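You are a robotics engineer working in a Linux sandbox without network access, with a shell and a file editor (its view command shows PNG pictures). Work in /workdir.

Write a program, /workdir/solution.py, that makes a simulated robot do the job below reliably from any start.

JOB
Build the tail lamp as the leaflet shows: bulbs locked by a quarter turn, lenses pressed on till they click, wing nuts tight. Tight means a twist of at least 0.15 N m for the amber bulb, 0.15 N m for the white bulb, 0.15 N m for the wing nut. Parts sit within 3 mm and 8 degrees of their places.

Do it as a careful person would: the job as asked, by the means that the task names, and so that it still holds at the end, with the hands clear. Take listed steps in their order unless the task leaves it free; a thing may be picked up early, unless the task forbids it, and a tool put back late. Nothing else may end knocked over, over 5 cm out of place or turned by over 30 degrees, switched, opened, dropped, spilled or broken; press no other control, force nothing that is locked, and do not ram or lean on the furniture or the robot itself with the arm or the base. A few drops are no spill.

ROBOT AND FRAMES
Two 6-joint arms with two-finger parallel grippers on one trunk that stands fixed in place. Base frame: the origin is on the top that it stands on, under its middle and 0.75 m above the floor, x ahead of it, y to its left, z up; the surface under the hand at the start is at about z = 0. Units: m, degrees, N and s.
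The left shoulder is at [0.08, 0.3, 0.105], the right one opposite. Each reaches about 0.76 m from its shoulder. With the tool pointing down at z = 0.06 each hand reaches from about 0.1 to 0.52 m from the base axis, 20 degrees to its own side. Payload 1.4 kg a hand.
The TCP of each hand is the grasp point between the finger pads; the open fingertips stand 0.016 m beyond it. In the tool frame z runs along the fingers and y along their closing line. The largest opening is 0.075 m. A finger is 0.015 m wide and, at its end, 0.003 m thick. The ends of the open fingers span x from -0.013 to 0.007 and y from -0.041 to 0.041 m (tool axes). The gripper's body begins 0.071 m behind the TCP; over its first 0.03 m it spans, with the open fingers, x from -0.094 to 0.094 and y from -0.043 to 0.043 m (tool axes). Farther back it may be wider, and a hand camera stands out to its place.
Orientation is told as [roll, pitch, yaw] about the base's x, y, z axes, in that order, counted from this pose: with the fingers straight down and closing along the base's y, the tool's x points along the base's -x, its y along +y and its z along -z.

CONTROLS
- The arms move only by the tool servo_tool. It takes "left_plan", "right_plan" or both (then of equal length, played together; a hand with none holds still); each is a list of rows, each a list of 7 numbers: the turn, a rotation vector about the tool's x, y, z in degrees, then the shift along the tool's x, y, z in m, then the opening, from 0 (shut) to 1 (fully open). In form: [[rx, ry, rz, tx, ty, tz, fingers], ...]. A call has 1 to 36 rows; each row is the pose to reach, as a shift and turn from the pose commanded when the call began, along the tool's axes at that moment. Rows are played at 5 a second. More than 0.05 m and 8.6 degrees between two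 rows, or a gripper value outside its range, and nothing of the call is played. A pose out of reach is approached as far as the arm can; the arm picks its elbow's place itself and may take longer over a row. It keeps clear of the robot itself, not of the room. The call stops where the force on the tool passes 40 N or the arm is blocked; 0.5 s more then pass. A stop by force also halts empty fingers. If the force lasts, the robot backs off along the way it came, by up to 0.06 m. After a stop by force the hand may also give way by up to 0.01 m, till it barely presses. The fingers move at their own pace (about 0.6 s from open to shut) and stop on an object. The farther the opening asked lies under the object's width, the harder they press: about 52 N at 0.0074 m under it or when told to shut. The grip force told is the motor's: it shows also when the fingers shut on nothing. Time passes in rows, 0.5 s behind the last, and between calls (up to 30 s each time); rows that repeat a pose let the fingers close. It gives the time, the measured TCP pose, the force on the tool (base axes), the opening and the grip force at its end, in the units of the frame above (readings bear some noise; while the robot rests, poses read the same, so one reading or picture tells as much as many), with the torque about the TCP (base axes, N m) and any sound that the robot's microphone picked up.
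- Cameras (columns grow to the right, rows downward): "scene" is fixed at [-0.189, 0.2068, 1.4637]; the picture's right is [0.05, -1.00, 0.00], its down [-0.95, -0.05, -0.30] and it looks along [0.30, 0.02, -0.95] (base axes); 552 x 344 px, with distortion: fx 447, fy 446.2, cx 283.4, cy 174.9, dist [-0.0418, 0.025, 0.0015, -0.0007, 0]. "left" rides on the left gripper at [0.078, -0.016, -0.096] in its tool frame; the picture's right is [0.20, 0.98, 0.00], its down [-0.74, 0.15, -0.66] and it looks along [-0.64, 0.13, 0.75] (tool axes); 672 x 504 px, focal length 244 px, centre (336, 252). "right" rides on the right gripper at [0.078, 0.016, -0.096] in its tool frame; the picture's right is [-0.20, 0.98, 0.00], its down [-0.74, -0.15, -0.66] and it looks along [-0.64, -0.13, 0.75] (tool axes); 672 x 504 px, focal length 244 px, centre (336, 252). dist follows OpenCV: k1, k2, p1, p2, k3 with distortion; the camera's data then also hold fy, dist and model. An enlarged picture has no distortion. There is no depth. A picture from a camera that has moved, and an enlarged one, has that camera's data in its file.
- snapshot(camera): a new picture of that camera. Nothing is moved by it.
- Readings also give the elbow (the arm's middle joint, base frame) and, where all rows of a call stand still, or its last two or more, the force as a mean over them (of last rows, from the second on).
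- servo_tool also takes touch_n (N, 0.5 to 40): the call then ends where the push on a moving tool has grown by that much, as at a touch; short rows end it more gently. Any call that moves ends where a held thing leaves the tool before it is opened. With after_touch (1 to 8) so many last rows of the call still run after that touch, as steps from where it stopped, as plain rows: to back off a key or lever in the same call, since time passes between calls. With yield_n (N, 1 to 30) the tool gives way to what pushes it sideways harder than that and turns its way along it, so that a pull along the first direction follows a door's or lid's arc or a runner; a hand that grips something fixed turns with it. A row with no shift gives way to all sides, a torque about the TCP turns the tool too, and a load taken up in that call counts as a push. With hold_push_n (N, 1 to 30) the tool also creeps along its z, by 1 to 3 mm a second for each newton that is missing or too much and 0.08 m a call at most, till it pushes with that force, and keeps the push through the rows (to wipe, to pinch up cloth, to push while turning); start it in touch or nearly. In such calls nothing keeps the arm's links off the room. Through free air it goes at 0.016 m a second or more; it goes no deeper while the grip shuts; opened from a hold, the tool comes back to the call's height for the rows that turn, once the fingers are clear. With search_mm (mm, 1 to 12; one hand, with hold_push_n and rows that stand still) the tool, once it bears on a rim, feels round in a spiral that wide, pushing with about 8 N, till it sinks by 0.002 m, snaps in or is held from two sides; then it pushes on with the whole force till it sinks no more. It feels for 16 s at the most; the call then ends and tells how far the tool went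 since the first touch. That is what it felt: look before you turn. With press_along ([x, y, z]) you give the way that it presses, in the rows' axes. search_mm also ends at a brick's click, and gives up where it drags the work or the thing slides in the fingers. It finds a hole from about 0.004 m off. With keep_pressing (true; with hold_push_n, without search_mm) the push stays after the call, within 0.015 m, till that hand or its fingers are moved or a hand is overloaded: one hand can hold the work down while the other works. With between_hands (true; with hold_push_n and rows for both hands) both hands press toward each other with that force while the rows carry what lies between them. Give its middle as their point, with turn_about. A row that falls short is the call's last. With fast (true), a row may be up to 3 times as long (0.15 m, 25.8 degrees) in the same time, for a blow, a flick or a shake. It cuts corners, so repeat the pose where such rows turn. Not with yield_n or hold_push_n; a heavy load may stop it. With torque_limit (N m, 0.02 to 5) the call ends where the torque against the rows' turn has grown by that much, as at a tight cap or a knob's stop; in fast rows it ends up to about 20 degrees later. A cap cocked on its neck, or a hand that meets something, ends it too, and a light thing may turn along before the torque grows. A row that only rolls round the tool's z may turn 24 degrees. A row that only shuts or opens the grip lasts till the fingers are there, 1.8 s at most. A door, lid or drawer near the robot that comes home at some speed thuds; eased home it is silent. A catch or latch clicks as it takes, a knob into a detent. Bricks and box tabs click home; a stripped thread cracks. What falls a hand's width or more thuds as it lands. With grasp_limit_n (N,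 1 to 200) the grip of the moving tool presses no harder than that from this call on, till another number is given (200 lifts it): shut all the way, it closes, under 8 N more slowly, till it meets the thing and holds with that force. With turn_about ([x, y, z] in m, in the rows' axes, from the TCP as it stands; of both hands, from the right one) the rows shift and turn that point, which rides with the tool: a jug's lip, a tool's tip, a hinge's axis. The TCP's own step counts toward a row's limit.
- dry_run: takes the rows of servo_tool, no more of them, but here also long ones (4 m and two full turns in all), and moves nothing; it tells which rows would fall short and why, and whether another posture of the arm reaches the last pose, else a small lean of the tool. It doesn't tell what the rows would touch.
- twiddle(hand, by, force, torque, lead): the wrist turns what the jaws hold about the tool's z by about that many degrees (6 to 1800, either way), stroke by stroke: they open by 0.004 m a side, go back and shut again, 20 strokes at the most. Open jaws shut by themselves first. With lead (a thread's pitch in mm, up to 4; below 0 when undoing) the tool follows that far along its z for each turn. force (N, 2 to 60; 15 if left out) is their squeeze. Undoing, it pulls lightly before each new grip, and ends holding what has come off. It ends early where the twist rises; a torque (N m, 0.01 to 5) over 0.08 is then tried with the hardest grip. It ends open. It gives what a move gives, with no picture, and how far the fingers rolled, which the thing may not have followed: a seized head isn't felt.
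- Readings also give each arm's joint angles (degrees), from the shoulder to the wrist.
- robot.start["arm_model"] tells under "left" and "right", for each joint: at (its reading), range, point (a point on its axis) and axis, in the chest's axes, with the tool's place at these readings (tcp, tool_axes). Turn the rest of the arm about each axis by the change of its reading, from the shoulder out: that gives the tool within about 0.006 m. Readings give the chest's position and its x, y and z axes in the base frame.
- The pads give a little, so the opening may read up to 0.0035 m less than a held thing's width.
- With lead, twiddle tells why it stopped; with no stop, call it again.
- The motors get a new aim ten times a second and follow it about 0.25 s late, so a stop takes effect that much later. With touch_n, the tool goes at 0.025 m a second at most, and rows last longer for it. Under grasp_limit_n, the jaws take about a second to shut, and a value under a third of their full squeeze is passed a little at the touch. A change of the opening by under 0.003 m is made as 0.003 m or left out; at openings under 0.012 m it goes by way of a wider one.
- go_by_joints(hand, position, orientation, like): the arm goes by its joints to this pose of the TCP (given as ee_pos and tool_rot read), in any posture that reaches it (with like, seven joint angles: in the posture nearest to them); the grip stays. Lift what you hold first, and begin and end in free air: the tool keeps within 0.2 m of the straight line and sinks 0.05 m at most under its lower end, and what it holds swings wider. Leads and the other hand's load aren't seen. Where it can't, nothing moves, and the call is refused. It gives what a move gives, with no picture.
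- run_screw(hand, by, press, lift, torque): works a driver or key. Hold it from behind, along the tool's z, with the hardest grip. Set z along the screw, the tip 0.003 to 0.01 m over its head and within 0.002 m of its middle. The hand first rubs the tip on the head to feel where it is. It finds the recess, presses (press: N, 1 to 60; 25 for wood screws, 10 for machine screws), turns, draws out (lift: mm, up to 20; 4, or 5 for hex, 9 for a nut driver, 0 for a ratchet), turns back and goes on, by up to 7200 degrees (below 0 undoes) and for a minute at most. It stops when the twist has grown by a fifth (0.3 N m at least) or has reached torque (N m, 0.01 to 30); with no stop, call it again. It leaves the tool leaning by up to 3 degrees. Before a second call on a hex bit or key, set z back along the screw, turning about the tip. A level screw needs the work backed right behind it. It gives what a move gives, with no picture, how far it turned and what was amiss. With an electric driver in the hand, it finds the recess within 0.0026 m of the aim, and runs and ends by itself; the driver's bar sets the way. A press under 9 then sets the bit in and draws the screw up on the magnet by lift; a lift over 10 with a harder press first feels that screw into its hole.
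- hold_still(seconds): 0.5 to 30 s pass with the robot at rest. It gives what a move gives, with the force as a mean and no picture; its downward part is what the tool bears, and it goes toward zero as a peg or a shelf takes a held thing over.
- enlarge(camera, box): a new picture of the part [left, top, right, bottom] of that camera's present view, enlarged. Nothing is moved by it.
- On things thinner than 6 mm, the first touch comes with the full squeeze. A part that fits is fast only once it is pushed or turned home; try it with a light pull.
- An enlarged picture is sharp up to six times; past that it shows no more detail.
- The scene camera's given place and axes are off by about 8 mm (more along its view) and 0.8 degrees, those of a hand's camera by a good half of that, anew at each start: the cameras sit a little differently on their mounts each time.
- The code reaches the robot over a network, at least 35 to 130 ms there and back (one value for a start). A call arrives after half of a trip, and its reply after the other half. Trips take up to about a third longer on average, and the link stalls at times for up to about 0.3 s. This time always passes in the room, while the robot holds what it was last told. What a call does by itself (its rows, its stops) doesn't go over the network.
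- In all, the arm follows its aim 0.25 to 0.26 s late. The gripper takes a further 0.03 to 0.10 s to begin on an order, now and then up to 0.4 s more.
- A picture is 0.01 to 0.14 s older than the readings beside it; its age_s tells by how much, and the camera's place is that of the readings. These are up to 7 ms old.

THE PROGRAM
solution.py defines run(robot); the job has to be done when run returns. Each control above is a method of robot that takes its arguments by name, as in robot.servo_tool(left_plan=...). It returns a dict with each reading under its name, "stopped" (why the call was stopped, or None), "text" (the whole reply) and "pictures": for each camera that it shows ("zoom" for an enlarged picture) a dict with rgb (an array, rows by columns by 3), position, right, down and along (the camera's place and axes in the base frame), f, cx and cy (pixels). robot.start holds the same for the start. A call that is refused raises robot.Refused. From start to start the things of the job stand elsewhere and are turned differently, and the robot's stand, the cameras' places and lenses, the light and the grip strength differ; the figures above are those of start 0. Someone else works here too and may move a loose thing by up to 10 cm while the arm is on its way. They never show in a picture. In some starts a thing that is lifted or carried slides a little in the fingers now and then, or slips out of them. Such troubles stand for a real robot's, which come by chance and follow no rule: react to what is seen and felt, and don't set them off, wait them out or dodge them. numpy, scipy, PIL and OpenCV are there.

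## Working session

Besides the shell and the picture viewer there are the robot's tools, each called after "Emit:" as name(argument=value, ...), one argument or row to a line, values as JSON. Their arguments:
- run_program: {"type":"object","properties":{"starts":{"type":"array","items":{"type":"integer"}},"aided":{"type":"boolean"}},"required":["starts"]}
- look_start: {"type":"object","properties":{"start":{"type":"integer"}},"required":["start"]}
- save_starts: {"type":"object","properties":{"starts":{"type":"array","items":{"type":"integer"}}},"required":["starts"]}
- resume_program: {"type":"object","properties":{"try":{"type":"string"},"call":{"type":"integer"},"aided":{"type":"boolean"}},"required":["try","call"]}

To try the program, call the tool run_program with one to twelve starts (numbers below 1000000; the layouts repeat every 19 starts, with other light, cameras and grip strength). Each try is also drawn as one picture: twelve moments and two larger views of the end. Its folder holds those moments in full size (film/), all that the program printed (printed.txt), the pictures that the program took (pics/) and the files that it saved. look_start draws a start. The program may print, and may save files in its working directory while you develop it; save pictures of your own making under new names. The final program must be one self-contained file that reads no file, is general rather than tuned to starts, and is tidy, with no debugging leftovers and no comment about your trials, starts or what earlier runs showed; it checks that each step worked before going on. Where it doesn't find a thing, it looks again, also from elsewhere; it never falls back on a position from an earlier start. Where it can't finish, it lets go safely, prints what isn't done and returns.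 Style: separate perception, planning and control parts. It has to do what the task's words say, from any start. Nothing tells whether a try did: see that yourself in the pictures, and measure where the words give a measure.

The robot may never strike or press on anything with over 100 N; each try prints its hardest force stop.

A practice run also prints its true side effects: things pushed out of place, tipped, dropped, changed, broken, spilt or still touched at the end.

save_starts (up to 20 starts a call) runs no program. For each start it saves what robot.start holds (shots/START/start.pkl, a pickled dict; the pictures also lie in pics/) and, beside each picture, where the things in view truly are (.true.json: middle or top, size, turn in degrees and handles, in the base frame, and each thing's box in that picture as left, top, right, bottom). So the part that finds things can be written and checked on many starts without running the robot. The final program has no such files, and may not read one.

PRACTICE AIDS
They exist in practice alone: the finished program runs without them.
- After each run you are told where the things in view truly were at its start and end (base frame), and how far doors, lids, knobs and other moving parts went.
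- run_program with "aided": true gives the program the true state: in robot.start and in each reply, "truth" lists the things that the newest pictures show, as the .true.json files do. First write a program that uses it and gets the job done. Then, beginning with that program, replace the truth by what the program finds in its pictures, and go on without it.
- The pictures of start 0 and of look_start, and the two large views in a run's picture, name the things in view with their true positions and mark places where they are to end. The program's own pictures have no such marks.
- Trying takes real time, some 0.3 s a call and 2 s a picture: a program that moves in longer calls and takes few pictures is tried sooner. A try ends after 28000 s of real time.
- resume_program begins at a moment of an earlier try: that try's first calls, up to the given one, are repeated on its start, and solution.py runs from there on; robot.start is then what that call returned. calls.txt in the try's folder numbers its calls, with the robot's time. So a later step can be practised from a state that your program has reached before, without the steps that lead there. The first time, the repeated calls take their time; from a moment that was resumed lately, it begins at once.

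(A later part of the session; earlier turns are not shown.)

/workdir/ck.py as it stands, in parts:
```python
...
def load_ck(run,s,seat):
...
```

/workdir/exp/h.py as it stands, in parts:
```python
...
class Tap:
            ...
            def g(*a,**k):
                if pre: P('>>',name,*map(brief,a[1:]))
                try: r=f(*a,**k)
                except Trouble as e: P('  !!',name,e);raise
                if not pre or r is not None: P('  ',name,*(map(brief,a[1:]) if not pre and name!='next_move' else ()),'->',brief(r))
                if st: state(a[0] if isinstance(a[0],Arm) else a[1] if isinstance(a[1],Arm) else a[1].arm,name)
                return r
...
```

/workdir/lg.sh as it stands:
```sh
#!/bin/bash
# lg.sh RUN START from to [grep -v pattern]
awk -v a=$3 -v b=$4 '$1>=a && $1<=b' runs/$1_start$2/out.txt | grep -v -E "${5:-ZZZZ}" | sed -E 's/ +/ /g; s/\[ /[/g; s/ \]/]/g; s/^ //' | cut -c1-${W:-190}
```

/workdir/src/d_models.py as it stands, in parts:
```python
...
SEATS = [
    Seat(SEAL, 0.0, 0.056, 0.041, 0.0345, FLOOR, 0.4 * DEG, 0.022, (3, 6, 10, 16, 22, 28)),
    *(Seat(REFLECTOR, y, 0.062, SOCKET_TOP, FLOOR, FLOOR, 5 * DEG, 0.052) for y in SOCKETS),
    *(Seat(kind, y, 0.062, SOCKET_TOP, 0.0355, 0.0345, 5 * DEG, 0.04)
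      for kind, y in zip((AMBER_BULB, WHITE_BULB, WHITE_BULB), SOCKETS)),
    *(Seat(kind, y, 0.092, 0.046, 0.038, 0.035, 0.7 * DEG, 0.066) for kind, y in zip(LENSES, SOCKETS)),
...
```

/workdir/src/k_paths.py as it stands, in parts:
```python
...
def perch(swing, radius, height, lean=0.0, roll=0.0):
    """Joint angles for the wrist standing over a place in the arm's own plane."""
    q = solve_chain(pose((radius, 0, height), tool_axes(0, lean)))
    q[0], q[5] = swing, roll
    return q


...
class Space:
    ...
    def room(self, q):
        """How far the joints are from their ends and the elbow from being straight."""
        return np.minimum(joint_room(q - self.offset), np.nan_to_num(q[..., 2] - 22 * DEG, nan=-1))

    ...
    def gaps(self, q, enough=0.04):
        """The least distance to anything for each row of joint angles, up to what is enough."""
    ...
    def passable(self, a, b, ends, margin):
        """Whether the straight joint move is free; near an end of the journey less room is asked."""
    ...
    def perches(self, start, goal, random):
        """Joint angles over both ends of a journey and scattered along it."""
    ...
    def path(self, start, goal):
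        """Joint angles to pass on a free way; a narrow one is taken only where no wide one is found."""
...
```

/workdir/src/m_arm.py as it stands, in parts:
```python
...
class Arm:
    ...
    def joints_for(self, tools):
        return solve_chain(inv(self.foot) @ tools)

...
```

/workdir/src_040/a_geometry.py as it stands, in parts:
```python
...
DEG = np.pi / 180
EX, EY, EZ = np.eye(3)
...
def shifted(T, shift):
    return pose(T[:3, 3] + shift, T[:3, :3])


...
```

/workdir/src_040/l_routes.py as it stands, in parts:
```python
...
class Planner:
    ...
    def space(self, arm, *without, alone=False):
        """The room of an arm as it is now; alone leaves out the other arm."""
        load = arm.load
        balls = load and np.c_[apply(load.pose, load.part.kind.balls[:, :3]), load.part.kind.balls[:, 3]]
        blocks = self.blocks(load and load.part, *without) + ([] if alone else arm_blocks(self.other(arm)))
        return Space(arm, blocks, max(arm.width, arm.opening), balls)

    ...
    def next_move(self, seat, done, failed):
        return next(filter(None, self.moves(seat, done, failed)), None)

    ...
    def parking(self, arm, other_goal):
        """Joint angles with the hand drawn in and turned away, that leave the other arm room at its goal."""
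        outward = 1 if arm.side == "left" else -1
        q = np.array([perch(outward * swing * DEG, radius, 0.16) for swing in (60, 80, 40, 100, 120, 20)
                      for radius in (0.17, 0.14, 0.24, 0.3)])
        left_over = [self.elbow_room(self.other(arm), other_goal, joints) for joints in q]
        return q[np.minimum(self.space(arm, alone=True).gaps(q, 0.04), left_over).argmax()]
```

```bash
cd /workdir; cat ck.py; cat t35.py; ls runs/040_start56 | head -30
```

```text
"""load a checkpoint offline: cal,bench,arms,planner=load_ck(run,start,seat)"""
from of import *
import zlib,io,glob
ALLK={k.name:k for k in STOCK+[LAMP]}
def load_ck(run,s,seat):
    g={}
    for k in ALLK.values():
        g['k'+k.name]=k
        for i,gr in enumerate(k.grasps): g[f'g{k.name}{i}']=gr
    for c in(Calibration,Arm,Bench,Thing,Load,Block,Solid,Grasp,Patch): g['c'+c.__name__]=c
    g['robot']=None
    class Up(pickle.Unpickler):
        def persistent_load(s,k): return g[k]
    f=glob.glob(f'/workdir/runs/{run}_start{s}/ck_*_seat{seat}.bin')[0]
    d=Up(io.BytesIO(zlib.decompress(open(f,'rb').read()))).load();cl=[]
    for n,v in d['bench']['clutter']:
        c=g['c'+n].__new__(g['c'+n]);c.__dict__.update({a:(np.float64(x) if a=='aside' else x) for a,x in v.items()});cl.append(c)
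    d['bench']['clutter']=cl
    cal=Calibration(FEET);cal.__dict__.update(d['cal']);bench=Bench();bench.__dict__.update(d['bench']);arms={}
    for h in SIDES:
        a=Arm.__new__(Arm);a.__dict__.update(d['arms'][h]);a.calibration=cal;arms[h]=a
    return cal,bench,arms,Planner(bench,cal,arms)
def things(cal,bench):
    for t in bench.things: print(f'{t.kind.name:12s}',np.round(t.middle*1e3),'base',np.round(apply(inv(cal.base),t.middle)*1e3),'yaw',round(yaw_of(t.pose)/DEG),'F'*t.fitted)
if __name__=='__main__':
    ims=[]
    for a in sys.argv[2:]:
        s,seat=a.split(':');cal,bench,arms,pl=load_ck(sys.argv[1],s,seat);things(cal,bench);ims.append(plot(cal,bench,.002))
    grid(ims,2)
from of import *
import os
def simulate(cal,bench,arms):
    pl=Planner(bench,cal,arms);out=[];bad=[]
    for seat in SEATS:
        o='';done=[]
        for k in range(8):
            m=pl.next_move(seat,done,[]);e='no way '+seat.kind.name
            if m is None:
                part=bench.loose(seat.kind)[0];bad.append((str(e),np.round(part.middle*1e3).tolist(),round(yaw_of(part.pose)/DEG)));o+='XXX';break
            done.append(m);part=m.part;o+=('' if part.kind is seat.kind else '['+part.kind.name+']')+m.arm.side[0]
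            lw=Space(m.arm,pl.blocks(),m.grasp.opening if isinstance(m,Hop) else 0).leeway(m.arm.joints_for(np.array([m.start,shifted(m.start,EZ*.035)]+([m.target@m.grasp.tool] if isinstance(m,Hop) else [])))).min()*1e3
            if isinstance(m,Shove): o+=f'SHOVE({lw:.0f}) ';part.pose=shifted(part.pose,m.way*.8);continue
            o+=f"{[x is m.grasp for x in part.kind.grasps].index(True)}"+(f'({lw:.0f})' if lw<25 else '')+('_' if part.kind is NUT and tilt_of(m.target)>1 else '')+' '
            if m.final: break
            part.pose=part.kind.settled(m.target)
        else: bad.append(('loop',seat.kind.name));part=bench.loose(seat.kind)[0]
        part.pose=flat(0,seat.y,0,seat.home);part.fitted=True
        if part.kind.turning_grasps and not os.environ.get('NS'):
            try: a,w=pl.stroke(part,(180 if part.kind is NUT else 120)*DEG);o+=f'<{a.side[0]}{len(w)*7.5-7.5:.0f}>'
            except Trouble as e: o+='<XXX>';bad.append((str(e),))
        out.append(o.strip())
    return out,bad
if __name__=='__main__':
  for s in map(int,sys.argv[1:]) if sys.argv[1:] else ALL:
    t=time.time();out,bad=simulate(*load_layout(s))
    print(s%19,round(time.time()-t),'|'.join(out));[print('      ',b) for b in bad];sys.stdout.flush()
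calls.txt
ck_0073_seat0.bin
film
film.png
out.txt
pics
printed.txt
r0077.jpg
r0078.jpg
r0082.jpg
r0088.jpg
r0089.jpg
r0092.jpg
r0093.jpg
r0096.jpg
r0097.jpg
r0102.jpg
r0103.jpg
r0114.jpg
r0115.jpg
r0118.jpg
r0119.jpg
r0122.jpg
r0123.jpg
r0126.jpg
r0127.jpg
r0130.jpg
r0131.jpg
r0134.jpg
r0135.jpg
```

```bash
cd /workdir && W=170 ./lg.sh 040 56 55 200 'ST |fit |settle' | head -90; cat exp/h.py
```

```text
62 75.0 find_housing . -> True
62 75.0 look_for leaflet . . -> leaflet[273 5 132]
62 75.0 look_for guard . . -> guard[119 -138 32]
62 75.0 look_for bulb holder . . -> bulb holder[-2 296 8]
62 75.0 look_for seal rest . . -> seal rest[125 115 6]
62 75.0 look_for seal . . -> seal[125 114 14]
62 75.0 look_for amber lens . . -> amber lens[-132 -283 25]
62 75.0 look_for red lens . . -> red lens[83 -343 25]
62 75.0 look_for white lens . . -> white lens[9 -240 25]
62 75.0 look_for reflector . . -> reflector[-73 -204 7]
62 75.0 look_for reflector . . -> reflector[-137 70 7]
62 75.0 look_for reflector . . -> reflector[-76 177 7]
62 75.0 look_for amber bulb . . -> None
62 75.0 look_for white bulb . . -> white bulb[6 333 11]
62 75.0 look_for white bulb . . -> white bulb[126 270 11]
62 75.0 look_for wing nut . . -> wing nut[-205 -37 6]
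62 75.0 look_for wing nut . . -> wing nut[-105 -113 7]
73 119.7 CHECKPOINT seat0 rss 350
73 119.7 >> fill seal y0.0
73 119.7 next_move -> HOP seal[125 114 14] right g1 final=True cost 0.7 to [0. 0. 0. 0. 0. 37.] q [55. 37. 79. 55. -1. 10.]
73 119.7 >> examine HOP seal[125 114 14] right g1 final=True cost 0.7 to [0. 0. 0. 0. 0. 37.] q [55. 37. 79. 55. -1. 10.]
73 119.7 next_move -> HOP seal[125 114 14] right g1 final=True cost 0.7 to [0. 0. 0. 0. 0. 37.] q [55. 37. 79. 55. -1. 10.]
73 119.7 >> perform HOP seal[125 114 14] right g1 final=True cost 0.7 to [0. 0. 0. 0. 0. 37.] q [55. 37. 79. 55. -1. 10.] seal y0.0
73 119.7 !! come_down no free way was found
73 119.7 !! perform no free way was found
73 119.7 >> recover seal y0.0
74 150.9 back_off left -> None
74 150.9 next_move -> HOP seal[125 114 14] left g1 final=True cost 1.1 to [0. 0. 180. 0. 0. 37.] q [-44. 21. 103. 57. 9. -89.]
74 150.9 >> examine HOP seal[125 114 14] left g1 final=True cost 1.1 to [0. 0. 180. 0. 0. 37.] q [-44. 21. 103. 57. 9. -89.]
77 158.9 review . . -> ()
78 158.9 next_move -> HOP seal[122 117 14] left g0 final=True cost 1.0 to [0. 0. 180. 0. 0. 37.] q [-55. 9. 119. 53. -1. 81.]
78 158.9 >> perform HOP seal[122 117 14] left g0 final=True cost 1.0 to [0. 0. 180. 0. 0. 37.] q [-55. 9. 119. 53. -1. 81.] seal y0.0
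84 173.6 come_down left seal[123 116 14] [180. -0.5 0. 123.1 147.8 25.5] 0.026 -> None
85 175.4 close_on left seal[123 116 14] . 30 -> None
103 192.8 line_up left seal y0.0 [0. 0. 180. 0. 0. 41.] -> None
104 195.7 sink left 0.007 . -> 0.002391
105 197.0 push left 3 . 0.4 -> None
106 198.2 push left 6 . 0.4 -> None
107 199.7 push left 10 . 0.4 -> None
108 201.1 push left 16 . 0.4 -> None
108 201.1 goes_in left seal y0.0 -> True
111 206.9 >> fasten seal[0 0 36] seal y0.0
111 206.9 !! press_seal no free way was found
111 206.9 !! fasten no free way was found
111 206.9 >> recover seal y0.0
112 219.6 back_off left -> None
112 219.6 >> reconsider seal[0 0 36] seal y0.0
115 246.9 inspect left seal[0 0 36] 0.003 -> [0.8 1.5 -179.9 0.4 -0.3 33.9]
115 246.9 >> fasten seal[0 0 35] seal y0.0
115 246.9 !! press_seal no free way was found
115 246.9 !! fasten no free way was found
115 246.9 >> recover seal y0.0
116 259.3 back_off left -> None
116 259.3 >> reconsider seal[0 0 35] seal y0.0
119 281.9 inspect left seal[0 0 35] 0.003 -> [0.7 1.5 -179.9 0.4 -0.3 33.8]
119 281.9 >> fasten seal[0 0 35] seal y0.0
119 281.9 !! press_seal no free way was found
119 281.9 !! fasten no free way was found
119 281.9 >> recover seal y0.0
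120 294.1 back_off left -> None
120 294.1 >> reconsider seal[0 0 35] seal y0.0
123 317.2 inspect left seal[0 0 35] 0.003 -> [0.7 1.5 -179.9 0.4 -0.4 33.7]
123 317.2 >> fasten seal[0 0 35] seal y0.0
123 317.2 !! press_seal no free way was found
123 317.2 !! fasten no free way was found
123 317.2 >> recover seal y0.0
124 329.8 back_off left -> None
124 329.8 >> reconsider seal[0 0 35] seal y0.0
127 352.7 inspect left seal[0 0 35] 0.003 -> [0.8 1.5 -180. 0.4 -0.4 33.7]
127 352.7 >> fasten seal[0 0 35] seal y0.0
127 352.7 !! press_seal no free way was found
127 352.7 !! fasten no free way was found
127 352.7 >> recover seal y0.0
128 364.4 back_off left -> None
128 364.4 >> reconsider seal[0 0 35] seal y0.0
131 386.6 inspect left seal[0 0 35] 0.003 -> [0.8 1.5 -180. 0.3 -0.4 33.8]
131 386.6 >> fasten seal[0 0 35] seal y0.0
131 386.6 !! press_seal no free way was found
131 386.6 !! fasten no free way was found
131 386.6 >> recover seal y0.0
132 398.4 back_off left -> None
132 398.4 >> reconsider seal[0 0 35] seal y0.0
135 420.8 inspect left seal[0 0 35] 0.003 -> [0.7 1.5 -179.9 0.4 -0.2 33.8]
135 420.8 >> fasten seal[0 0 35] seal y0.0
135 420.8 !! press_seal no free way was found
135 420.8 !! fasten no free way was found
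135 420.8 >> recover seal y0.0
136 432.6 back_off left -> None
136 432.6 >> reconsider seal[0 0 35] seal y0.0
139 454.4 inspect left seal[0 0 35] 0.003 -> [0.8 1.5 -180. 0.3 -0.4 33.7]
import pickle,time,io,base64,zlib,traceback,re
np.set_printoptions(precision=2,suppress=True,linewidth=200)
K6=np.array([57.3]*3+[1e3]*3)
OUT=open('out.txt','w')
ALLK={k.name:k for k in STOCK+[LAMP]}
class Tap:
    n=0;clock=0;last=None;use={};truth=[]
    def __init__(s,robot): s.r=robot;s.start=robot.start;s.Refused=robot.Refused
    def __getattr__(s,name):
        f=getattr(s.r,name)
        def call(**kw):
            Tap.n+=1;t=time.time()
            try: r=f(**kw)
            except s.Refused as e: P('   << REFUSED',name,str(e)[:300]);raise
            u=Tap.use.setdefault(name,[0,0,0]);u[0]+=1;u[1]+=time.time()-t;u[2]+=min(30,r.get('clock',Tap.clock)-Tap.clock);Tap.clock=r.get('clock',Tap.clock);Tap.last=r
            if 'truth' in r and name in('snapshot','enlarge'): Tap.truth=r['truth']
            extra=[l for l in r.get('text','').split('\n') if name not in('snapshot','enlarge') and l.strip() and ('out of reach' in l or not re.match(r'\s*(left|right|chest|clock|truth)',l))]
            if extra or r.get('stopped'): P('   <<',name,' | '.join(extra)[:300])
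            return r
        return call
def P(*a): print(f'{Tap.n:4d} {Tap.clock:6.1f}',*a,file=OUT,flush=True)
def D6(T,G=np.eye(4)): return difference(T,G)*K6
def _globals():
    g={}
    for k in ALLK.values():
        g['k'+k.name]=k
        for i,gr in enumerate(k.grasps): g[f'g{k.name}{i}']=gr
    for c in(Calibration,Arm,Bench,Thing,Load,Block,Solid,Grasp,Patch): g['c'+c.__name__]=c
    return g
def dump(job,name):
    ids={id(v):k for k,v in _globals().items()};ids[id(job.eyes.robot)]='robot'
    class Pk(pickle.Pickler):
        def persistent_id(s,o): return ids.get(id(o))
    b=io.BytesIO();Pk(b).dump(dict(n=Tap.n,cal=job.calibration.__dict__,bench={k:([(type(c).__name__,{a:(np.float16(x) if a=='aside' else x) for a,x in c.__dict__.items()}) for c in v] if k=='clutter' else v) for k,v in job.bench.__dict__.items()},arms={h:{k:v for k,v in a.__dict__.items() if k!='calibration'} for h,a in job.arms.items()},working=job.hands.working,todo=len(job.to_do),table=job.scout.table))
    open(f'ck_{Tap.n:04d}_{name}.bin','wb').write(zlib.compress(b.getvalue()));import resource;P('CHECKPOINT',name,'rss',resource.getrusage(0).ru_maxrss//1024)
def restore(job,blob):
    g=_globals();g['robot']=job.eyes.robot
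    class Up(pickle.Unpickler):
        def persistent_load(s,k): return g[k]
    d=Up(io.BytesIO(zlib.decompress(base64.b64decode(blob)))).load();cl=[]
    for n,v in d['bench']['clutter']:
        c=g['c'+n].__new__(g['c'+n]);c.__dict__.update({a:(np.float64(x) if a=='aside' else x) for a,x in v.items()});cl.append(c)
    d['bench']['clutter']=cl
    Tap.n=d['n'];job.calibration.__dict__.update(d['cal']);job.bench.__dict__.update(d['bench']);job.hands.working=d['working'];job.to_do=SEATS[len(SEATS)-d['todo']:];job.scout.table=d['table']
    for h,a in job.arms.items(): a.__dict__.update(d['arms'][h])
REC=[]
def skey(so):
    if so is PALM: return 'PALM'
    for k,f in FINGERS.items():
        if so is f: return f'FINGERS[{k}]'
    for n,k in ALLK.items():
        if so is k.solids: return f'ALLK[{n!r}].solids'
        if so is k.standing_solids: return f'ALLK[{n!r}].standing_solids'
    return '[]'
_fit=fit_outline;DRAW=[False]
def fit_outline(views,T,solids,scene,steps,pivot=None,reaches=None,**kw):
    f=_fit(views,T,solids,scene,steps,pivot,reaches,**kw)
    if DRAW[0]:
        name=next((k.name.replace(' ','_') for k in ALLK.values() if solids is k.solids or solids is k.standing_solids),'other')
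        v=views[0];P('     fit',name,f.count,round(f.score,2),f.step*K6)
        REC.append(dict(n=Tap.n,name=name,cam=v.pose.copy(),f=v.focal,c=v.centre,grip=[(a,skey(b)) for a,b in v.gripper],T=T,solids=skey(solids),scene=[(a,skey(b)) for a,b in scene],steps=steps,pivot=pivot,out=f.pose,score=f.score))
        cv2.imwrite(f'r{Tap.n:04d}.jpg',v.rgb.astype(np.uint8)[...,::-1],[1,94])
    return f
def state(arm,tag=''):
    P('  ST',tag,arm.side[0],'tcp',np.round(arm.tool[:3,3]*1e3,1),'w',round(arm.width*1e3,1),'slack',np.round(arm.slack/DEG,1),'F',arm.force,'T',arm.torque,*(['load',np.round(D6(arm.tool@arm.load.pose),1),'raw',round((chain(arm.reading)[0]@arm.load.pose)[2,3]*1e3,1),'rawtcp',round(chain(arm.reading)[0][2,3]*1e3,1)] if arm.load else []))
def brief(x):
    if isinstance(x,Arm): return x.side
    if isinstance(x,(Thing,Seat)): return x.kind.name+(str(np.round(x.middle*1e3).astype(int)) if isinstance(x,Thing) else f' y{x.y}')
    if isinstance(x,Kind): return x.name
    if isinstance(x,Hop): return f'HOP {brief(x.part)} {x.arm.side} g{[g is x.grasp for g in x.part.kind.grasps].index(True)} final={x.final} cost {x.cost:.1f} to {np.round(D6(x.target))} q {np.round(x.arm.joints_for(x.start)/DEG)}'
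    if isinstance(x,Shove): return f'SHOVE {brief(x.part)} {x.arm.side} {np.round(x.way*1e3)} q {np.round(x.arm.joints_for(x.start)/DEG)}'
    if isinstance(x,(bool,np.bool_,str,int)) or x is None: return str(x)
    if isinstance(x,(float,np.floating)): return f'{x:.4g}'
    if isinstance(x,np.ndarray) and x.shape==(6,): return str(x*K6)
    if isinstance(x,np.ndarray) and x.shape==(4,4): return str(np.round(D6(x),1))
    if isinstance(x,(tuple,list)) and len(x)<5: return '('+' '.join(map(brief,x))+')'
    return '.'
def trace(cls,*names,st=False,pre=False):
    for name in names:
        def wrap_(f,name=name):
            def g(*a,**k):
                if pre: P('>>',name,*map(brief,a[1:]))
                try: r=f(*a,**k)
                except Trouble as e: P('  !!',name,e);raise
                if not pre or r is not None: P('  ',name,*(map(brief,a[1:]) if not pre and name!='next_move' else ()),'->',brief(r))
                if st: state(a[0] if isinstance(a[0],Arm) else a[1] if isinstance(a[1],Arm) else a[1].arm,name)
                return r
            return g
        setattr(cls,name,wrap_(getattr(cls,name)))
trace(Job,'fill','examine','search','search_everywhere','perform','fasten','reconsider','recover',pre=True);trace(Planner,'next_move');trace(Scout,'review','look_for','find_housing');trace(Eyes,'inspect','measure_heading')
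trace(Hands,'close_on','come_down','put_down','sink','push','back_off','shove',st=True);trace(Arm,'settle');trace(Fitter,'line_up','goes_in','resists',st=True);trace(Fitter,'stroke','press_till_snap','gauge','press_seal','press_lens')
_fill=Job.fill
def fill(job,seat):
    DRAW[0]=True;dump(job,f'seat{len(SEATS)-len(job.to_do)}');_fill(job,seat)
Job.fill=fill
_ts=Scout.take_stock
def take_stock(s,shots):
    d=DRAW[0];DRAW[0]=False;_ts(s,shots);DRAW[0]=d
Scout.take_stock=take_stock
_Job=Job;_run=run
def experiment(job):
    if not CK: job.survey()
    job.assemble();print('BUILT')
def run(robot):
    job=Job(Tap(robot));t0=time.time();c0=time.process_time()
    try:
        if CK: restore(job,CK)
        experiment(job)
    except Trouble as e: P('STOPPED',e);print('STOPPED',e,len(job.to_do))
    except Exception: P(traceback.format_exc());print(traceback.format_exc()[-120:])
    try: job.withdraw()
    except Exception: P(traceback.format_exc())
    import resource;P('END rss',resource.getrusage(0).ru_maxrss//1024,'real',round(time.time()-t0),'cpu',round(time.process_time()-c0),{k:np.round(v).tolist() for k,v in Tap.use.items()});pickle.dump(REC,open('rec.pkl','wb'))
```

```bash
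cd /workdir && python3 ck.py 040 56:0 && cat of.py
```

```text
housing      [15. -5. 23.] base [283. -92.  23.] yaw 0 
leaflet      [273.   5. 132.] base [460.  96. 132.] yaw 0 
guard        [ 119. -138.   32.] base [ 450. -114.   32.] yaw 177 
bulb holder  [ -2. 296.   8.] base [ 59. 110.   8.] yaw 0 
seal rest    [125. 115.   6.] base [277.  70.   6.] yaw 0 
seal         [125. 114.  14.] base [278.  70.  14.] yaw 0 
amber lens   [-132. -283.   25.] base [ 374. -394.   25.] yaw 14 
red lens     [  83. -343.   25.] base [ 569. -285.   25.] yaw 62 
white lens   [   9. -240.   25.] base [ 444. -264.   25.] yaw 72 
reflector    [ -73. -204.    7.] base [ 360. -296.    7.] yaw 0 
reflector    [-137.   70.    7.] base [ 123. -146.    7.] yaw 0 
reflector    [-76. 177.   7.] base [ 90. -26.   7.] yaw 0 
white bulb   [  6. 333.  11.] base [ 39. 142.  11.] yaw 30 
white bulb   [126. 270.  11.] base [169. 181.  11.] yaw 138 
wing nut     [-205.  -37.    6.] base [ 149. -269.    6.] yaw -153 
wing nut     [-105. -113.    7.] base [ 273. -253.    7.] yaw -135 
"""offline job from a recorded survey"""
from sv import *
class NoRobot: start=None
def blank_arm(cal,side,reading,aim=None,width=.075):
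    a=Arm.__new__(Arm);a.side,a.calibration,a.reading,a.aim,a.width,a.opening,a.load,a.correction=side,cal,reading,reading if aim is None else aim,width,width,None,np.eye(4);return a
def offline(s):
    d=survey(s);cal=Calibration(FEET);cal.fingertips=d['tips'];cal.solve();bench=Bench();eyes=Eyes(None,bench,cal);scout=Scout(bench,cal,eyes)
    shots=[Shot(blank_arm(cal,v['side'],v['reading'],v['aim'],v['width']),blank_arm(cal,SIDES[1-SIDES.index(v['side'])],v['other']),mkview(cal,v)) for v in d['views']]
    return d,cal,bench,scout,shots
KN={k.name:k for k in STOCK+[LAMP]}
def save_layout(s,cal,bench): pickle.dump(dict(cal=cal.__dict__,things=[(t.kind.name,t.pose) for t in bench.things],top=bench.top,clutter=[(type(c).__name__,c.__dict__) for c in bench.clutter]),open(f'/workdir/tmp/lay{s}.pkl','wb'))
def load_layout(s):
    d=pickle.load(open(f'/workdir/tmp/lay{s}.pkl','rb'));cal=Calibration(FEET);cal.__dict__.update(d['cal']);bench=Bench();bench.things+=[Thing(KN[n],T) for n,T in d['things'][1:]];bench.top=d['top']
    for n,v in d['clutter']:
        c=globals()[n].__new__(globals()[n]);c.__dict__.update(v);bench.clutter.append(c)
    arms={k:blank_arm(cal,k,perch(0,.17,.195,15*DEG)) for k in SIDES};return cal,bench,arms
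def plot(cal,bench,c=.003,extra=()):
    xs,ys=np.arange(.45,-.42,-c),np.arange(.62,-.8,-c);im=np.full((len(xs),len(ys),3),235,np.uint8)
    def lay(blocks,z,col):
        P=np.stack(np.broadcast_arrays(xs[:,None],ys[None],z),-1)
        if blocks: im[np.min([b.distance(P) for b in blocks],0)<.0015]=col
    for z,col in((.01,(190,190,255)),(.04,(130,130,255)),(.1,(70,70,200)),(.5,(0,0,90))): lay(bench.clutter,z,col)
    lay(cal.fixed_blocks(),.005,(0,0,0))
    for t in bench.things:
        for so in t.kind.looks(t.pose):
            if so.radius:
                p=apply(t.pose,so.points);cv2.fillConvexPoly(im,np.round(cv2.convexHull(np.c_[(.62-p[:,1])/c,(.45-p[:,0])/c].astype(np.float32))).astype(np.int32),[int(v*.85) for v in list(COLOURS.values())[so.material]])
    for p in extra: cv2.circle(im,(int((.62-p[1])/c),int((.45-p[0])/c)),2,(255,0,255),-1)
    return im
```

View /workdir/tmp/a.png

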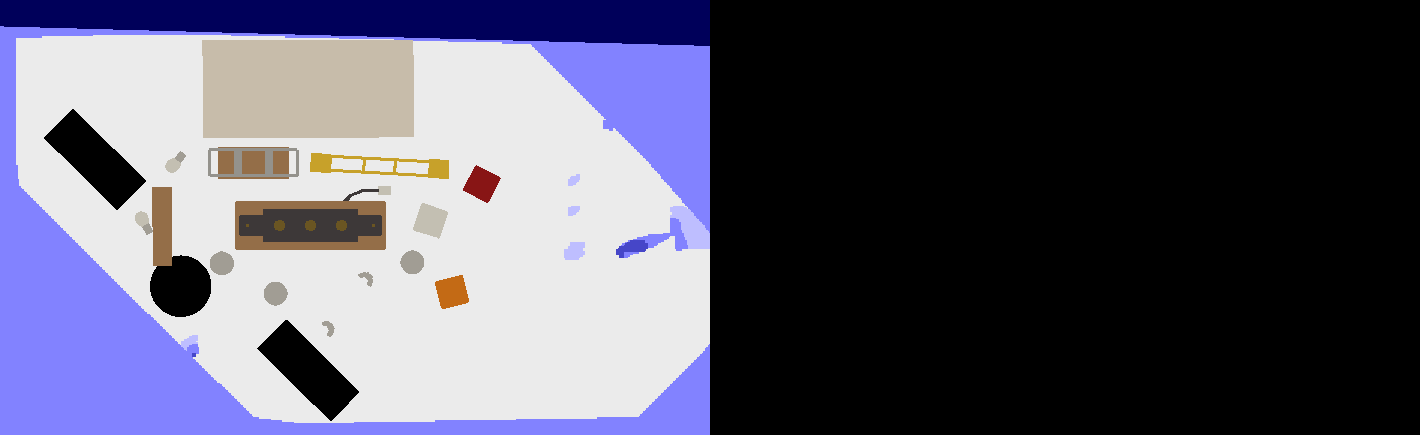

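View /workdir/runs/040_start56/film.png

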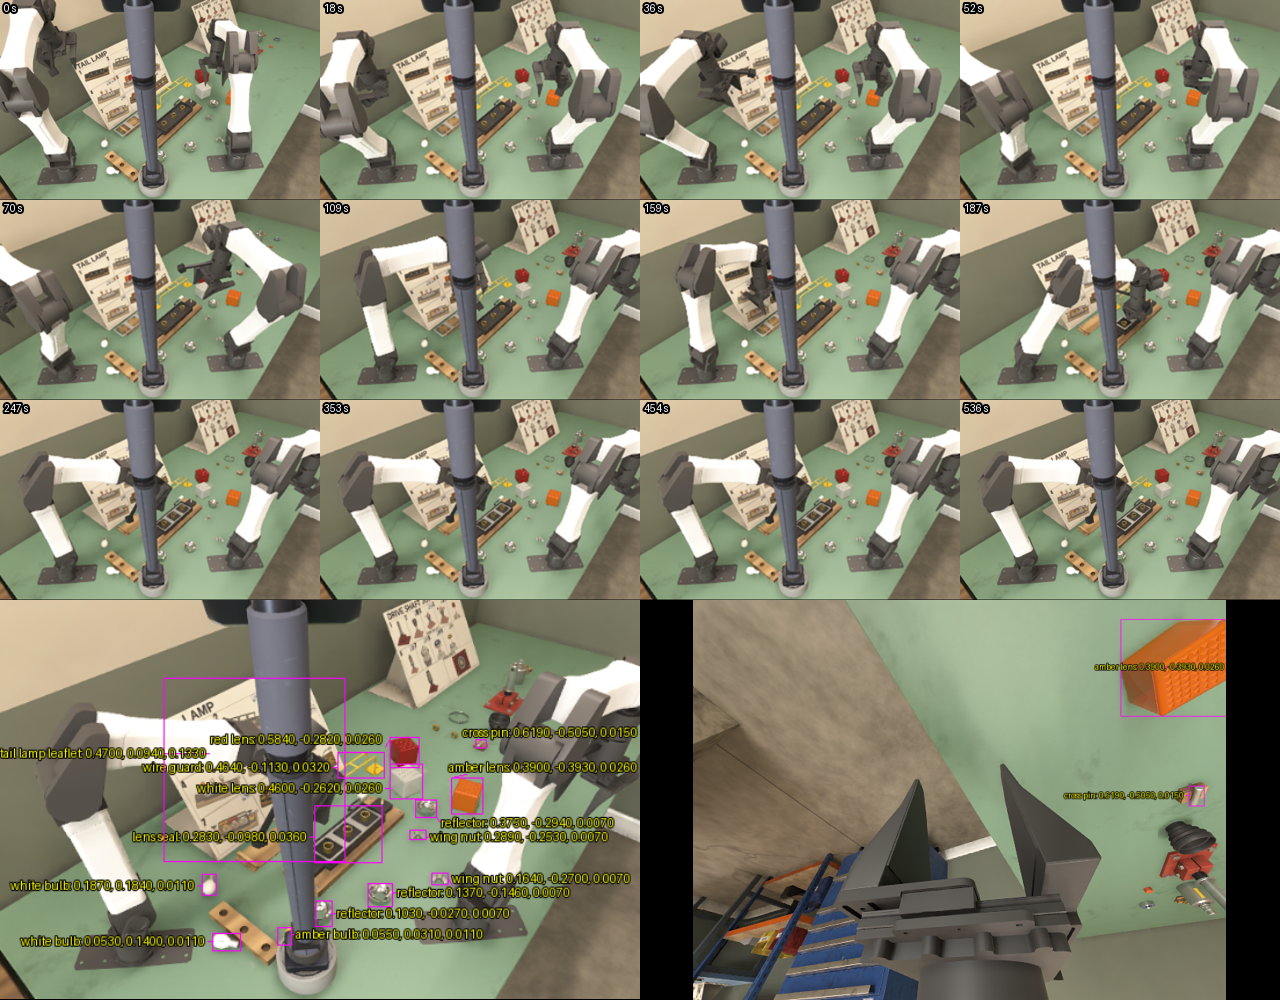

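```bash
cd /workdir && cat > t61.py <<'E'
from ck import *
cal,bench,arms,pl=load_ck('040',56,0)
L,R=arms['left'],arms['right']
print(np.round(L.joints/DEG),np.round(R.joints/DEG))
m=pl.next_move(SEATS[0],[],[]);goal=m.arm.joints_for(shifted(m.start,EZ*.035))
pk=pl.parking(L,goal);print('park',np.round(pk/DEG))
sp=pl.space(L);print(sp.gaps(np.array([L.joints,pk]))*1e3)
t=time.time()
try: print(np.round(np.array(sp.path(L.joints,pk))/DEG))
except Blocked as e: print(e)
print(time.time()-t)
# best gap per swing over the perches
for sw in range(-70,80,10):
    q=np.array([perch(sw*DEG,r,h,l,ro*DEG) for r in(.1,.13,.17,.22,.28) for h in(.12,.16,.2,.25,.3) for l in(-.4,0,.4,.8) for ro in(-90,0,90)]);ok=sp.room(q)>2*DEG;q=q[ok];g=sp.gaps(q)
    print(sw,np.round(g.max()*1e3),(g>.014).sum(),len(q),np.round(q[g.argmax()]/DEG))
E
python3 t61.py
```

```text
[-37.  11.  84.  69. -37.  62.] [-61.   3.  94.  83.   0.  -1.]
park [120.   3.  94.  83.  -0.   0.]
[14.93 40.  ]
no free way was found
10.416012525558472
-70 40.0 99 150 [-70. -43. 113.  88.  -0. -90.]
-60 40.0 101 150 [-60. -43. 113.  88.  -0. -90.]
-50 40.0 128 150 [-50. -43. 113.  88.  -0. -90.]
-40 40.0 116 150 [-40. -43. 113.  88.  -0. -90.]
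-30 40.0 100 150 [-30. -43. 113.  88.  -0. -90.]
-20 40.0 72 150 [-20. -43. 113.  88.  -0. -90.]
-10 40.0 68 150 [-10. -43. 113.  88.  -0. -90.]
0 40.0 64 150 [  0. -43. 113.  88.  -0. -90.]
10 40.0 61 150 [ 10. -43. 113.  88.  -0. -90.]
20 40.0 55 150 [ 20. -43. 113.  88.  -0. -90.]
30 40.0 53 150 [ 30. -43. 113.  88.  -0. -90.]
40 40.0 50 150 [ 40. -43. 113.  88.  -0. -90.]
50 40.0 50 150 [ 50. -43. 113.  88.  -0. -90.]
60 40.0 53 150 [ 60. -43. 113.  88.  -0. -90.]
70 40.0 50 150 [ 70. -43. 113.  88.  -0. -90.]
```

```bash
cd /workdir && cat > t61.py <<'E'
from ck import *
cal,bench,arms,pl=load_ck('040',56,0)
L,R=arms['left'],arms['right']
m=pl.next_move(SEATS[0],[],[]);goal=m.arm.joints_for(shifted(m.start,EZ*.035))
pk=pl.parking(L,goal)
sp=pl.space(L);start=L.joints;ends=list(zip((start,pk),sp.gaps(np.array([start,pk]))))
rnd=np.random.default_rng(1)
for margin in(.014,.004):
  nodes=sp.perches(start,pk,rnd);nodes=nodes[sp.gaps(nodes)>margin];print(len(nodes))
  a=[sp.passable(start,n,ends,margin) for n in nodes];b=[sp.passable(n,pk,ends,margin) for n in nodes]
  print(sum(a),sum(b));print(np.round(nodes[a]/DEG));print(np.round(nodes[b][:5]/DEG))
for sw in range(-40,60,10):
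    q=np.array([perch(sw*DEG,r,.16,l,0) for l in (0,.4) for r in(.1,.13,.15,.17,.2,.25)]);print(sw,np.round(np.where(sp.room(q)>0,sp.gaps(np.nan_to_num(q))*1e3,-99)))
E
python3 t61.py
```

```text
45
17 21
[[-37.  12.  78.  74. -37.  62.]
 [-37.  15.  74.  75. -37.  62.]
 [-37.   8.  82.  74. -37.  62.]
 [-37.  14.  68.  82. -37.  62.]
 [-37.  23.  55.  85. -37.  62.]
 [-37.   6.  78.  80. -37.  62.]
 [-37.   4.  72.  88. -37.  62.]
 [-38. -28. 100.  59.  -0.  62.]
 [-48.   6.  83.  71.  -0.  62.]
 [-45.  20.  64.  74.  -0.  62.]
 [-33.  -4.  92.  82.  -0.   0.]
 [-45.  -8.  94.  65.  -0.  62.]
 [-30.  -4.  93.  83.  -0.   0.]
 [-40. -10.  94.  48.  -0.   0.]
 [-58. -29. 107.  57.  -0.   0.]
 [-52. -21.  99.  82.  -0.  62.]
 [-42. -22. 109.  73.  -0.  62.]]
[[123. -15. 107.  87.  -0.   0.]
 [117. -21. 104.  79.  -0.   0.]
 [121.  20.  71.  79.  -0.   0.]
 [126. -16. 108.  86.  -0.   0.]
 [119.   3.  82.  59.  -0.   0.]]
43
14 27
[[-37.  12.  78.  74. -37.  62.]
 [-37.  15.  74.  75. -37.  62.]
 [-37.   8.  82.  74. -37.  62.]
 [-37.  14.  68.  82. -37.  62.]
 [-37.  23.  55.  85. -37.  62.]
 [-37.   6.  78.  80. -37.  62.]
 [-37.   4.  72.  88. -37.  62.]
 [-55.   0. 101.  79.  -0.  62.]
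 [-35. -24.  99.  67.  -0.  62.]
 [-32.   0.  86.  76.  -0.   0.]
 [-42. -19. 100.  63.  -0.  62.]
 [-45.  12.  81.  84.  -0.  62.]
 [-36.  15.  59.  57.  -0.   0.]
 [-45.  23.  61.  86.  -0.  62.]]
[[121.  11.  67.  61.  -0.   0.]
 [108.  24.  73.  83.  -0.   0.]
 [109. -30.  98.  63.  -0.   0.]
 [109.   3.  75.  58.  -0.   0.]
 [122. -14.  99.  86.  -0.   2.]]
-40 [-99.  15.  23.  32.  40.  40.  -3.   7.  15.  25.  40.  40.]
-30 [-99.  15.  23.  25.  17.   6.  -3.   7.  15.  25.  32.  13.]
-20 [-99.  15.  21.   4. -13. -36.  -3.   7.  15.  25.  13. -18.]
-10 [-99.  15.  21.   5. -22. -37.  -3.   7.  15.  25.  17. -20.]
0 [-99.  15.  21.   2. -22. -43.  -3.   7.  15.  25.  15. -20.]
10 [-99.  15.   7. -10. -35. -77.  -3.   7.  15.  25.  21. -21.]
20 [ -99.    6.  -13.  -31.  -59. -105.   -3.    7.   15.   25.    7.  -39.]
30 [ -99.   -6.  -26.  -45.  -74. -123.   -3.    7.   15.   25.   -4.  -53.]
40 [ -99.  -12.  -31.  -51.  -81. -131.   -3.    7.   15.   20.   -9.  -59.]
50 [ -99.  -10.  -30.  -50.  -80. -129.   -3.    7.   15.   22.   -8.  -58.]
```

```bash
cd /workdir && ls runs/040_start56/pics | head -80 | tr '\n' ' '; cat runs/040_start56/printed.txt | tail -40 | cut -c1-250; cat src/f_calibration.py; cat mont.py
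```

```text
000_left.json 000_left.png 000_right.json 000_right.png 000_scene.json 000_scene.png 001_left.json 001_left.png 002_right.json 002_right.png 012_left.json 012_left.png 014_left.json 014_left.png 016_left.json 016_left.png 019_left.json 019_left.png 021_left.json 021_left.png 024_left.json 024_left.png 028_left.json 028_left.png 030_left.json 030_left.png 032_left.json 032_left.png 035_left.json 035_left.png 037_left.json 037_left.png 039_left.json 039_left.png 045_right.json 045_right.png 047_right.json 047_right.png 049_right.json 049_right.png 052_right.json 052_right.png 054_right.json 054_right.png 057_right.json 057_right.png 061_right.json 061_right.png 063_right.json 063_right.png 065_right.json 065_right.png 068_right.json 068_right.png 070_right.json 070_right.png 073_right.json 073_right.png 074_zoom.json 074_zoom.png 075_zoom.json 075_zoom.png 082_left.json 082_left.png 084_left.json 084_left.png 087_left.json 087_left.png 089_left.json 089_left.png 095_left.json 095_left.png 096_zoom.json 096_zoom.png 101_zoom.json 101_zoom.png 108_zoom.json 108_zoom.png 109_zoom.json 109_zoom.png STOPPED no free way was found 13
The left arm is not clear yet: no free way was found.
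The left arm is not clear yet: no free way was found.
The left arm is not clear yet: no free way was found.


# ======================================================================================
# Perception: where the arms, their cameras and the housing truly are
# ======================================================================================

def weight_torques(q):
    """Rough torques of the arm's own weight on its joints."""
    T, points, axes = chain(q)
    masses = [(points[1:3].mean(0), 1.3, 2), (points[2:4].mean(0), 0.9, 3), (points[4], 0.85, 4),
              (apply(T, (-0.04, 0, -0.09)), 0.7, 6)]
    return sum((np.cross(at - points, -9.81 * mass * EZ) * axes).sum(1) * (np.arange(6) < carried_by)
               for at, mass, carried_by in masses)


class Calibration:
    """Estimates the errors of both arms and the robot's place in the housing's frame.

    An arm has 20 unknowns: joint offsets, sag per N m, the tilt of its foot and a step of its camera mount.
    The last three unknowns are the x, y and yaw of the robot's base.
    """

    OFFSET, SAG, TILT, CAMERA = slice(0, 6), slice(6, 12), slice(12, 14), slice(14, 20)
    USUAL = np.r_[np.zeros(6), np.array([0, 0.03, 0.01, 0.42, 0.4, 0]) * DEG, 0, -0.9 * DEG, np.zeros(6)]
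    SPREAD = np.r_[np.array([1.5, 1.2, 1.2, 1.8, 2.2, 3.0]) * DEG, np.array([0.01, 0.04, 0.05, 0.15, 0.2, 0.01]) * DEG,
                   0.3 * DEG, 0.6 * DEG, [0.4 * DEG] * 3, [4.5 * MM] * 3]
    PLAY = np.array([0.35, 0.05, 0.03, 0.05, 0.12, 0.11])
    SCATTER = np.r_[[0.15 * DEG] * 3, [0.7 * MM] * 3]

    def __init__(self, feet):
        self.feet = feet
        self.prior = np.r_[self.USUAL, self.USUAL, np.zeros(3)]
        self.spread = np.r_[self.SPREAD, self.SPREAD, 0.015, 0.015, 3 * DEG]
        self.x = self.prior.copy()
        self.covariance = np.diag(self.spread ** 2)
        self.sightings, self.fingertips = [], {}

    @staticmethod
    def span(side):
        return slice(20 * SIDES.index(side), 20 * SIDES.index(side) + 20)

    def of(self, side, part):
        return self.x[self.span(side)][part]

    @property
    def base(self):
        return flat(*self.x[40:])

    def start_from(self, base):
        self.sightings = []
        self.prior[40:] = *base[:2, 3], yaw_of(base)
        self.x = self.prior.copy()
        self.solve()

    def foot(self, side):
        return self.base @ pose(self.feet[side], rot(np.r_[self.of(side, self.TILT), 0]))

    def fixed_blocks(self):
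        """The robot's trunk and the feet of its arms."""
        return ([piece.placed(self.base) for piece in ROBOT_BLOCKS]
                + [piece.placed(self.foot(side)) for side in SIDES for piece in FOOT_BLOCKS])

    def mount(self, side):
        return nudged(MOUNT[side], self.of(side, self.CAMERA))

    def joint_error(self, side, q):
        return self.of(side, self.OFFSET) + self.of(side, self.SAG) * weight_torques(q)

    def true_joints(self, side, reading, aim):
        return reading + self.joint_error(side, reading) - self.PLAY * np.clip(aim - reading, -1.2 * DEG, 1.2 * DEG)

    def camera(self, side, reading, aim):
        """The camera's pose and its steps per unknown."""
        q, foot, mount = self.true_joints(side, reading, aim), self.foot(side), self.mount(side)
        tool = foot @ chain(q)[0]
        camera = tool @ mount
        joints = np.kron(np.eye(2), foot[:3, :3]) @ jacobian(q, mount[:3, 3])
        level = self.base[:3, :2].T
        tilts = np.c_[level, np.cross(level, camera[:3, 3] - foot[:3, 3])].T
        J = np.zeros((6, len(self.x)))
        J[:, self.span(side)] = np.c_[joints, joints * weight_torques(reading), tilts, np.kron(np.eye(2), tool[:3, :3])]
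        J[3, 40] = J[4, 41] = 1
        J[:, 42] = np.r_[EZ, np.cross(EZ, camera[:3, 3] - self.base[:3, 3])]
        return camera, J

    def doubt(self, side, reading, aim):
        """The steps by which the camera may be off."""
        J = self.camera(side, reading, aim)[1]
        return np.linalg.cholesky(J @ self.covariance @ J.T + np.diag(2 * self.SCATTER) ** 2)

    def add_sighting(self, side, reading, aim, camera, information):
        """Takes in a camera pose that was measured against the housing."""
        covariance = np.linalg.inv(information + np.eye(6)) + np.diag(self.SCATTER ** 2)
        self.sightings.append((side, reading, aim, camera, np.linalg.inv(covariance)))
        self.solve()

    def add_fingertips(self, side, mount, information):
        """Takes in a camera mount that was measured against the fingers."""
        floor = np.diag(np.r_[[0.3 * DEG] * 3, [0.3 * MM] * 3] ** 2)
        self.fingertips[side] = mount, np.linalg.inv(np.linalg.inv(information + np.eye(6)) + floor)
        self.solve()

    def residuals(self):
        for side, reading, aim, seen, weight in self.sightings:
            camera, J = self.camera(side, reading, aim)
            yield difference(seen, camera), J, weight
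        for side, (mount, weight) in self.fingertips.items():
            J = np.zeros((6, len(self.x)))
            J[:, self.span(side)][:, self.CAMERA] = np.eye(6)
            yield difference(mount, self.mount(side)), J, weight

    def solve(self):
        for robust in (False, True, True) if len(self.sightings) < 20 else (True,):
            A, b = np.diag(self.spread ** -2.0), (self.prior - self.x) / self.spread ** 2
            for error, J, weight in self.residuals():
                weight = weight / (1 + robust * error @ weight @ error / 25)
                A += J.T @ weight @ J
                b += J.T @ weight @ error
            self.covariance = np.linalg.inv(A)
            self.x += self.covariance @ b
import sys
from PIL import Image, ImageDraw
def mont(files,out,cols=2,scale=1.0,rot=0,label=True):
    ims=[Image.open(f).convert('RGB') for f in files]
    if rot: ims=[i.rotate(rot,expand=True) for i in ims]
    ims=[i.resize((int(i.width*scale),int(i.height*scale)),Image.LANCZOS) for i in ims]
    w=max(i.width for i in ims);h=max(i.height for i in ims)
    rows=(len(ims)+cols-1)//cols
    M=Image.new('RGB',(w*cols,h*rows))
    d=ImageDraw.Draw(M)
    for k,i in enumerate(ims):
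        M.paste(i,((k%cols)*w,(k//cols)*h))
        if label: d.text(((k%cols)*w+3,(k//cols)*h+3),'/'.join(files[k].split('/')[-3:]).replace('/pics',''),fill=(255,255,0))
    M.save(out)
if __name__=='__main__':
    mont(sys.argv[4:],sys.argv[1],int(sys.argv[2]),float(sys.argv[3]))
```

Emit:
look_start(
  start=56,
)

```text
clock: 0.0
left_ee_pos: [0.3097, 0.2948, 0.2922]
left_tool_rot: [-0.7, -28.8, -0.2]
left_ft_force: [-0.3, 0.3, 0.3]
left_torque: [-0.04, -0.01, 0.0]
left_width: 0.075
left_grasp_force: 0.0
left_joint angles: [0.8, -9.5, 0.0, 74.4, 86.3, 89.5, 0.4]
left_elbow: [0.036, 0.3001, 0.3648]
right_ee_pos: [0.399, -0.2931, 0.112]
right_tool_rot: [0.8, 0.4, -0.3]
right_ft_force: [0.4, 0.4, 0.0]
right_torque: [-0.01, -0.02, 0.0]
right_width: 0.075
right_grasp_force: 0.1
right_joint angles: [0.6, 25.2, 0.0, 76.7, 78.5, 89.2, 0.9]
right_elbow: [0.192, -0.299, 0.344]
chest position: [0.0, 0.0, 0.105]
chest axes: [[1.0, 0.0, 0.0], [0.0, 1.0, 0.0], [0.0, 0.0, 1.0]]
pictures: runs/044_start56/pics/000_scene.png, runs/044_start56/pics/000_right.png, runs/044_start56/pics/000_left.png
```

```bash
cd /workdir && P=runs/040_start56/pics; python3 mont.py tmp/a.png 3 0.8 runs/044_start56/pics/000_scene.png $P/012_left.png $P/014_left.png $P/037_left.png $P/045_right.png $P/070_right.png $P/047_right.png $P/068_right.png $P/035_left.png
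```

```text
(no output)
```

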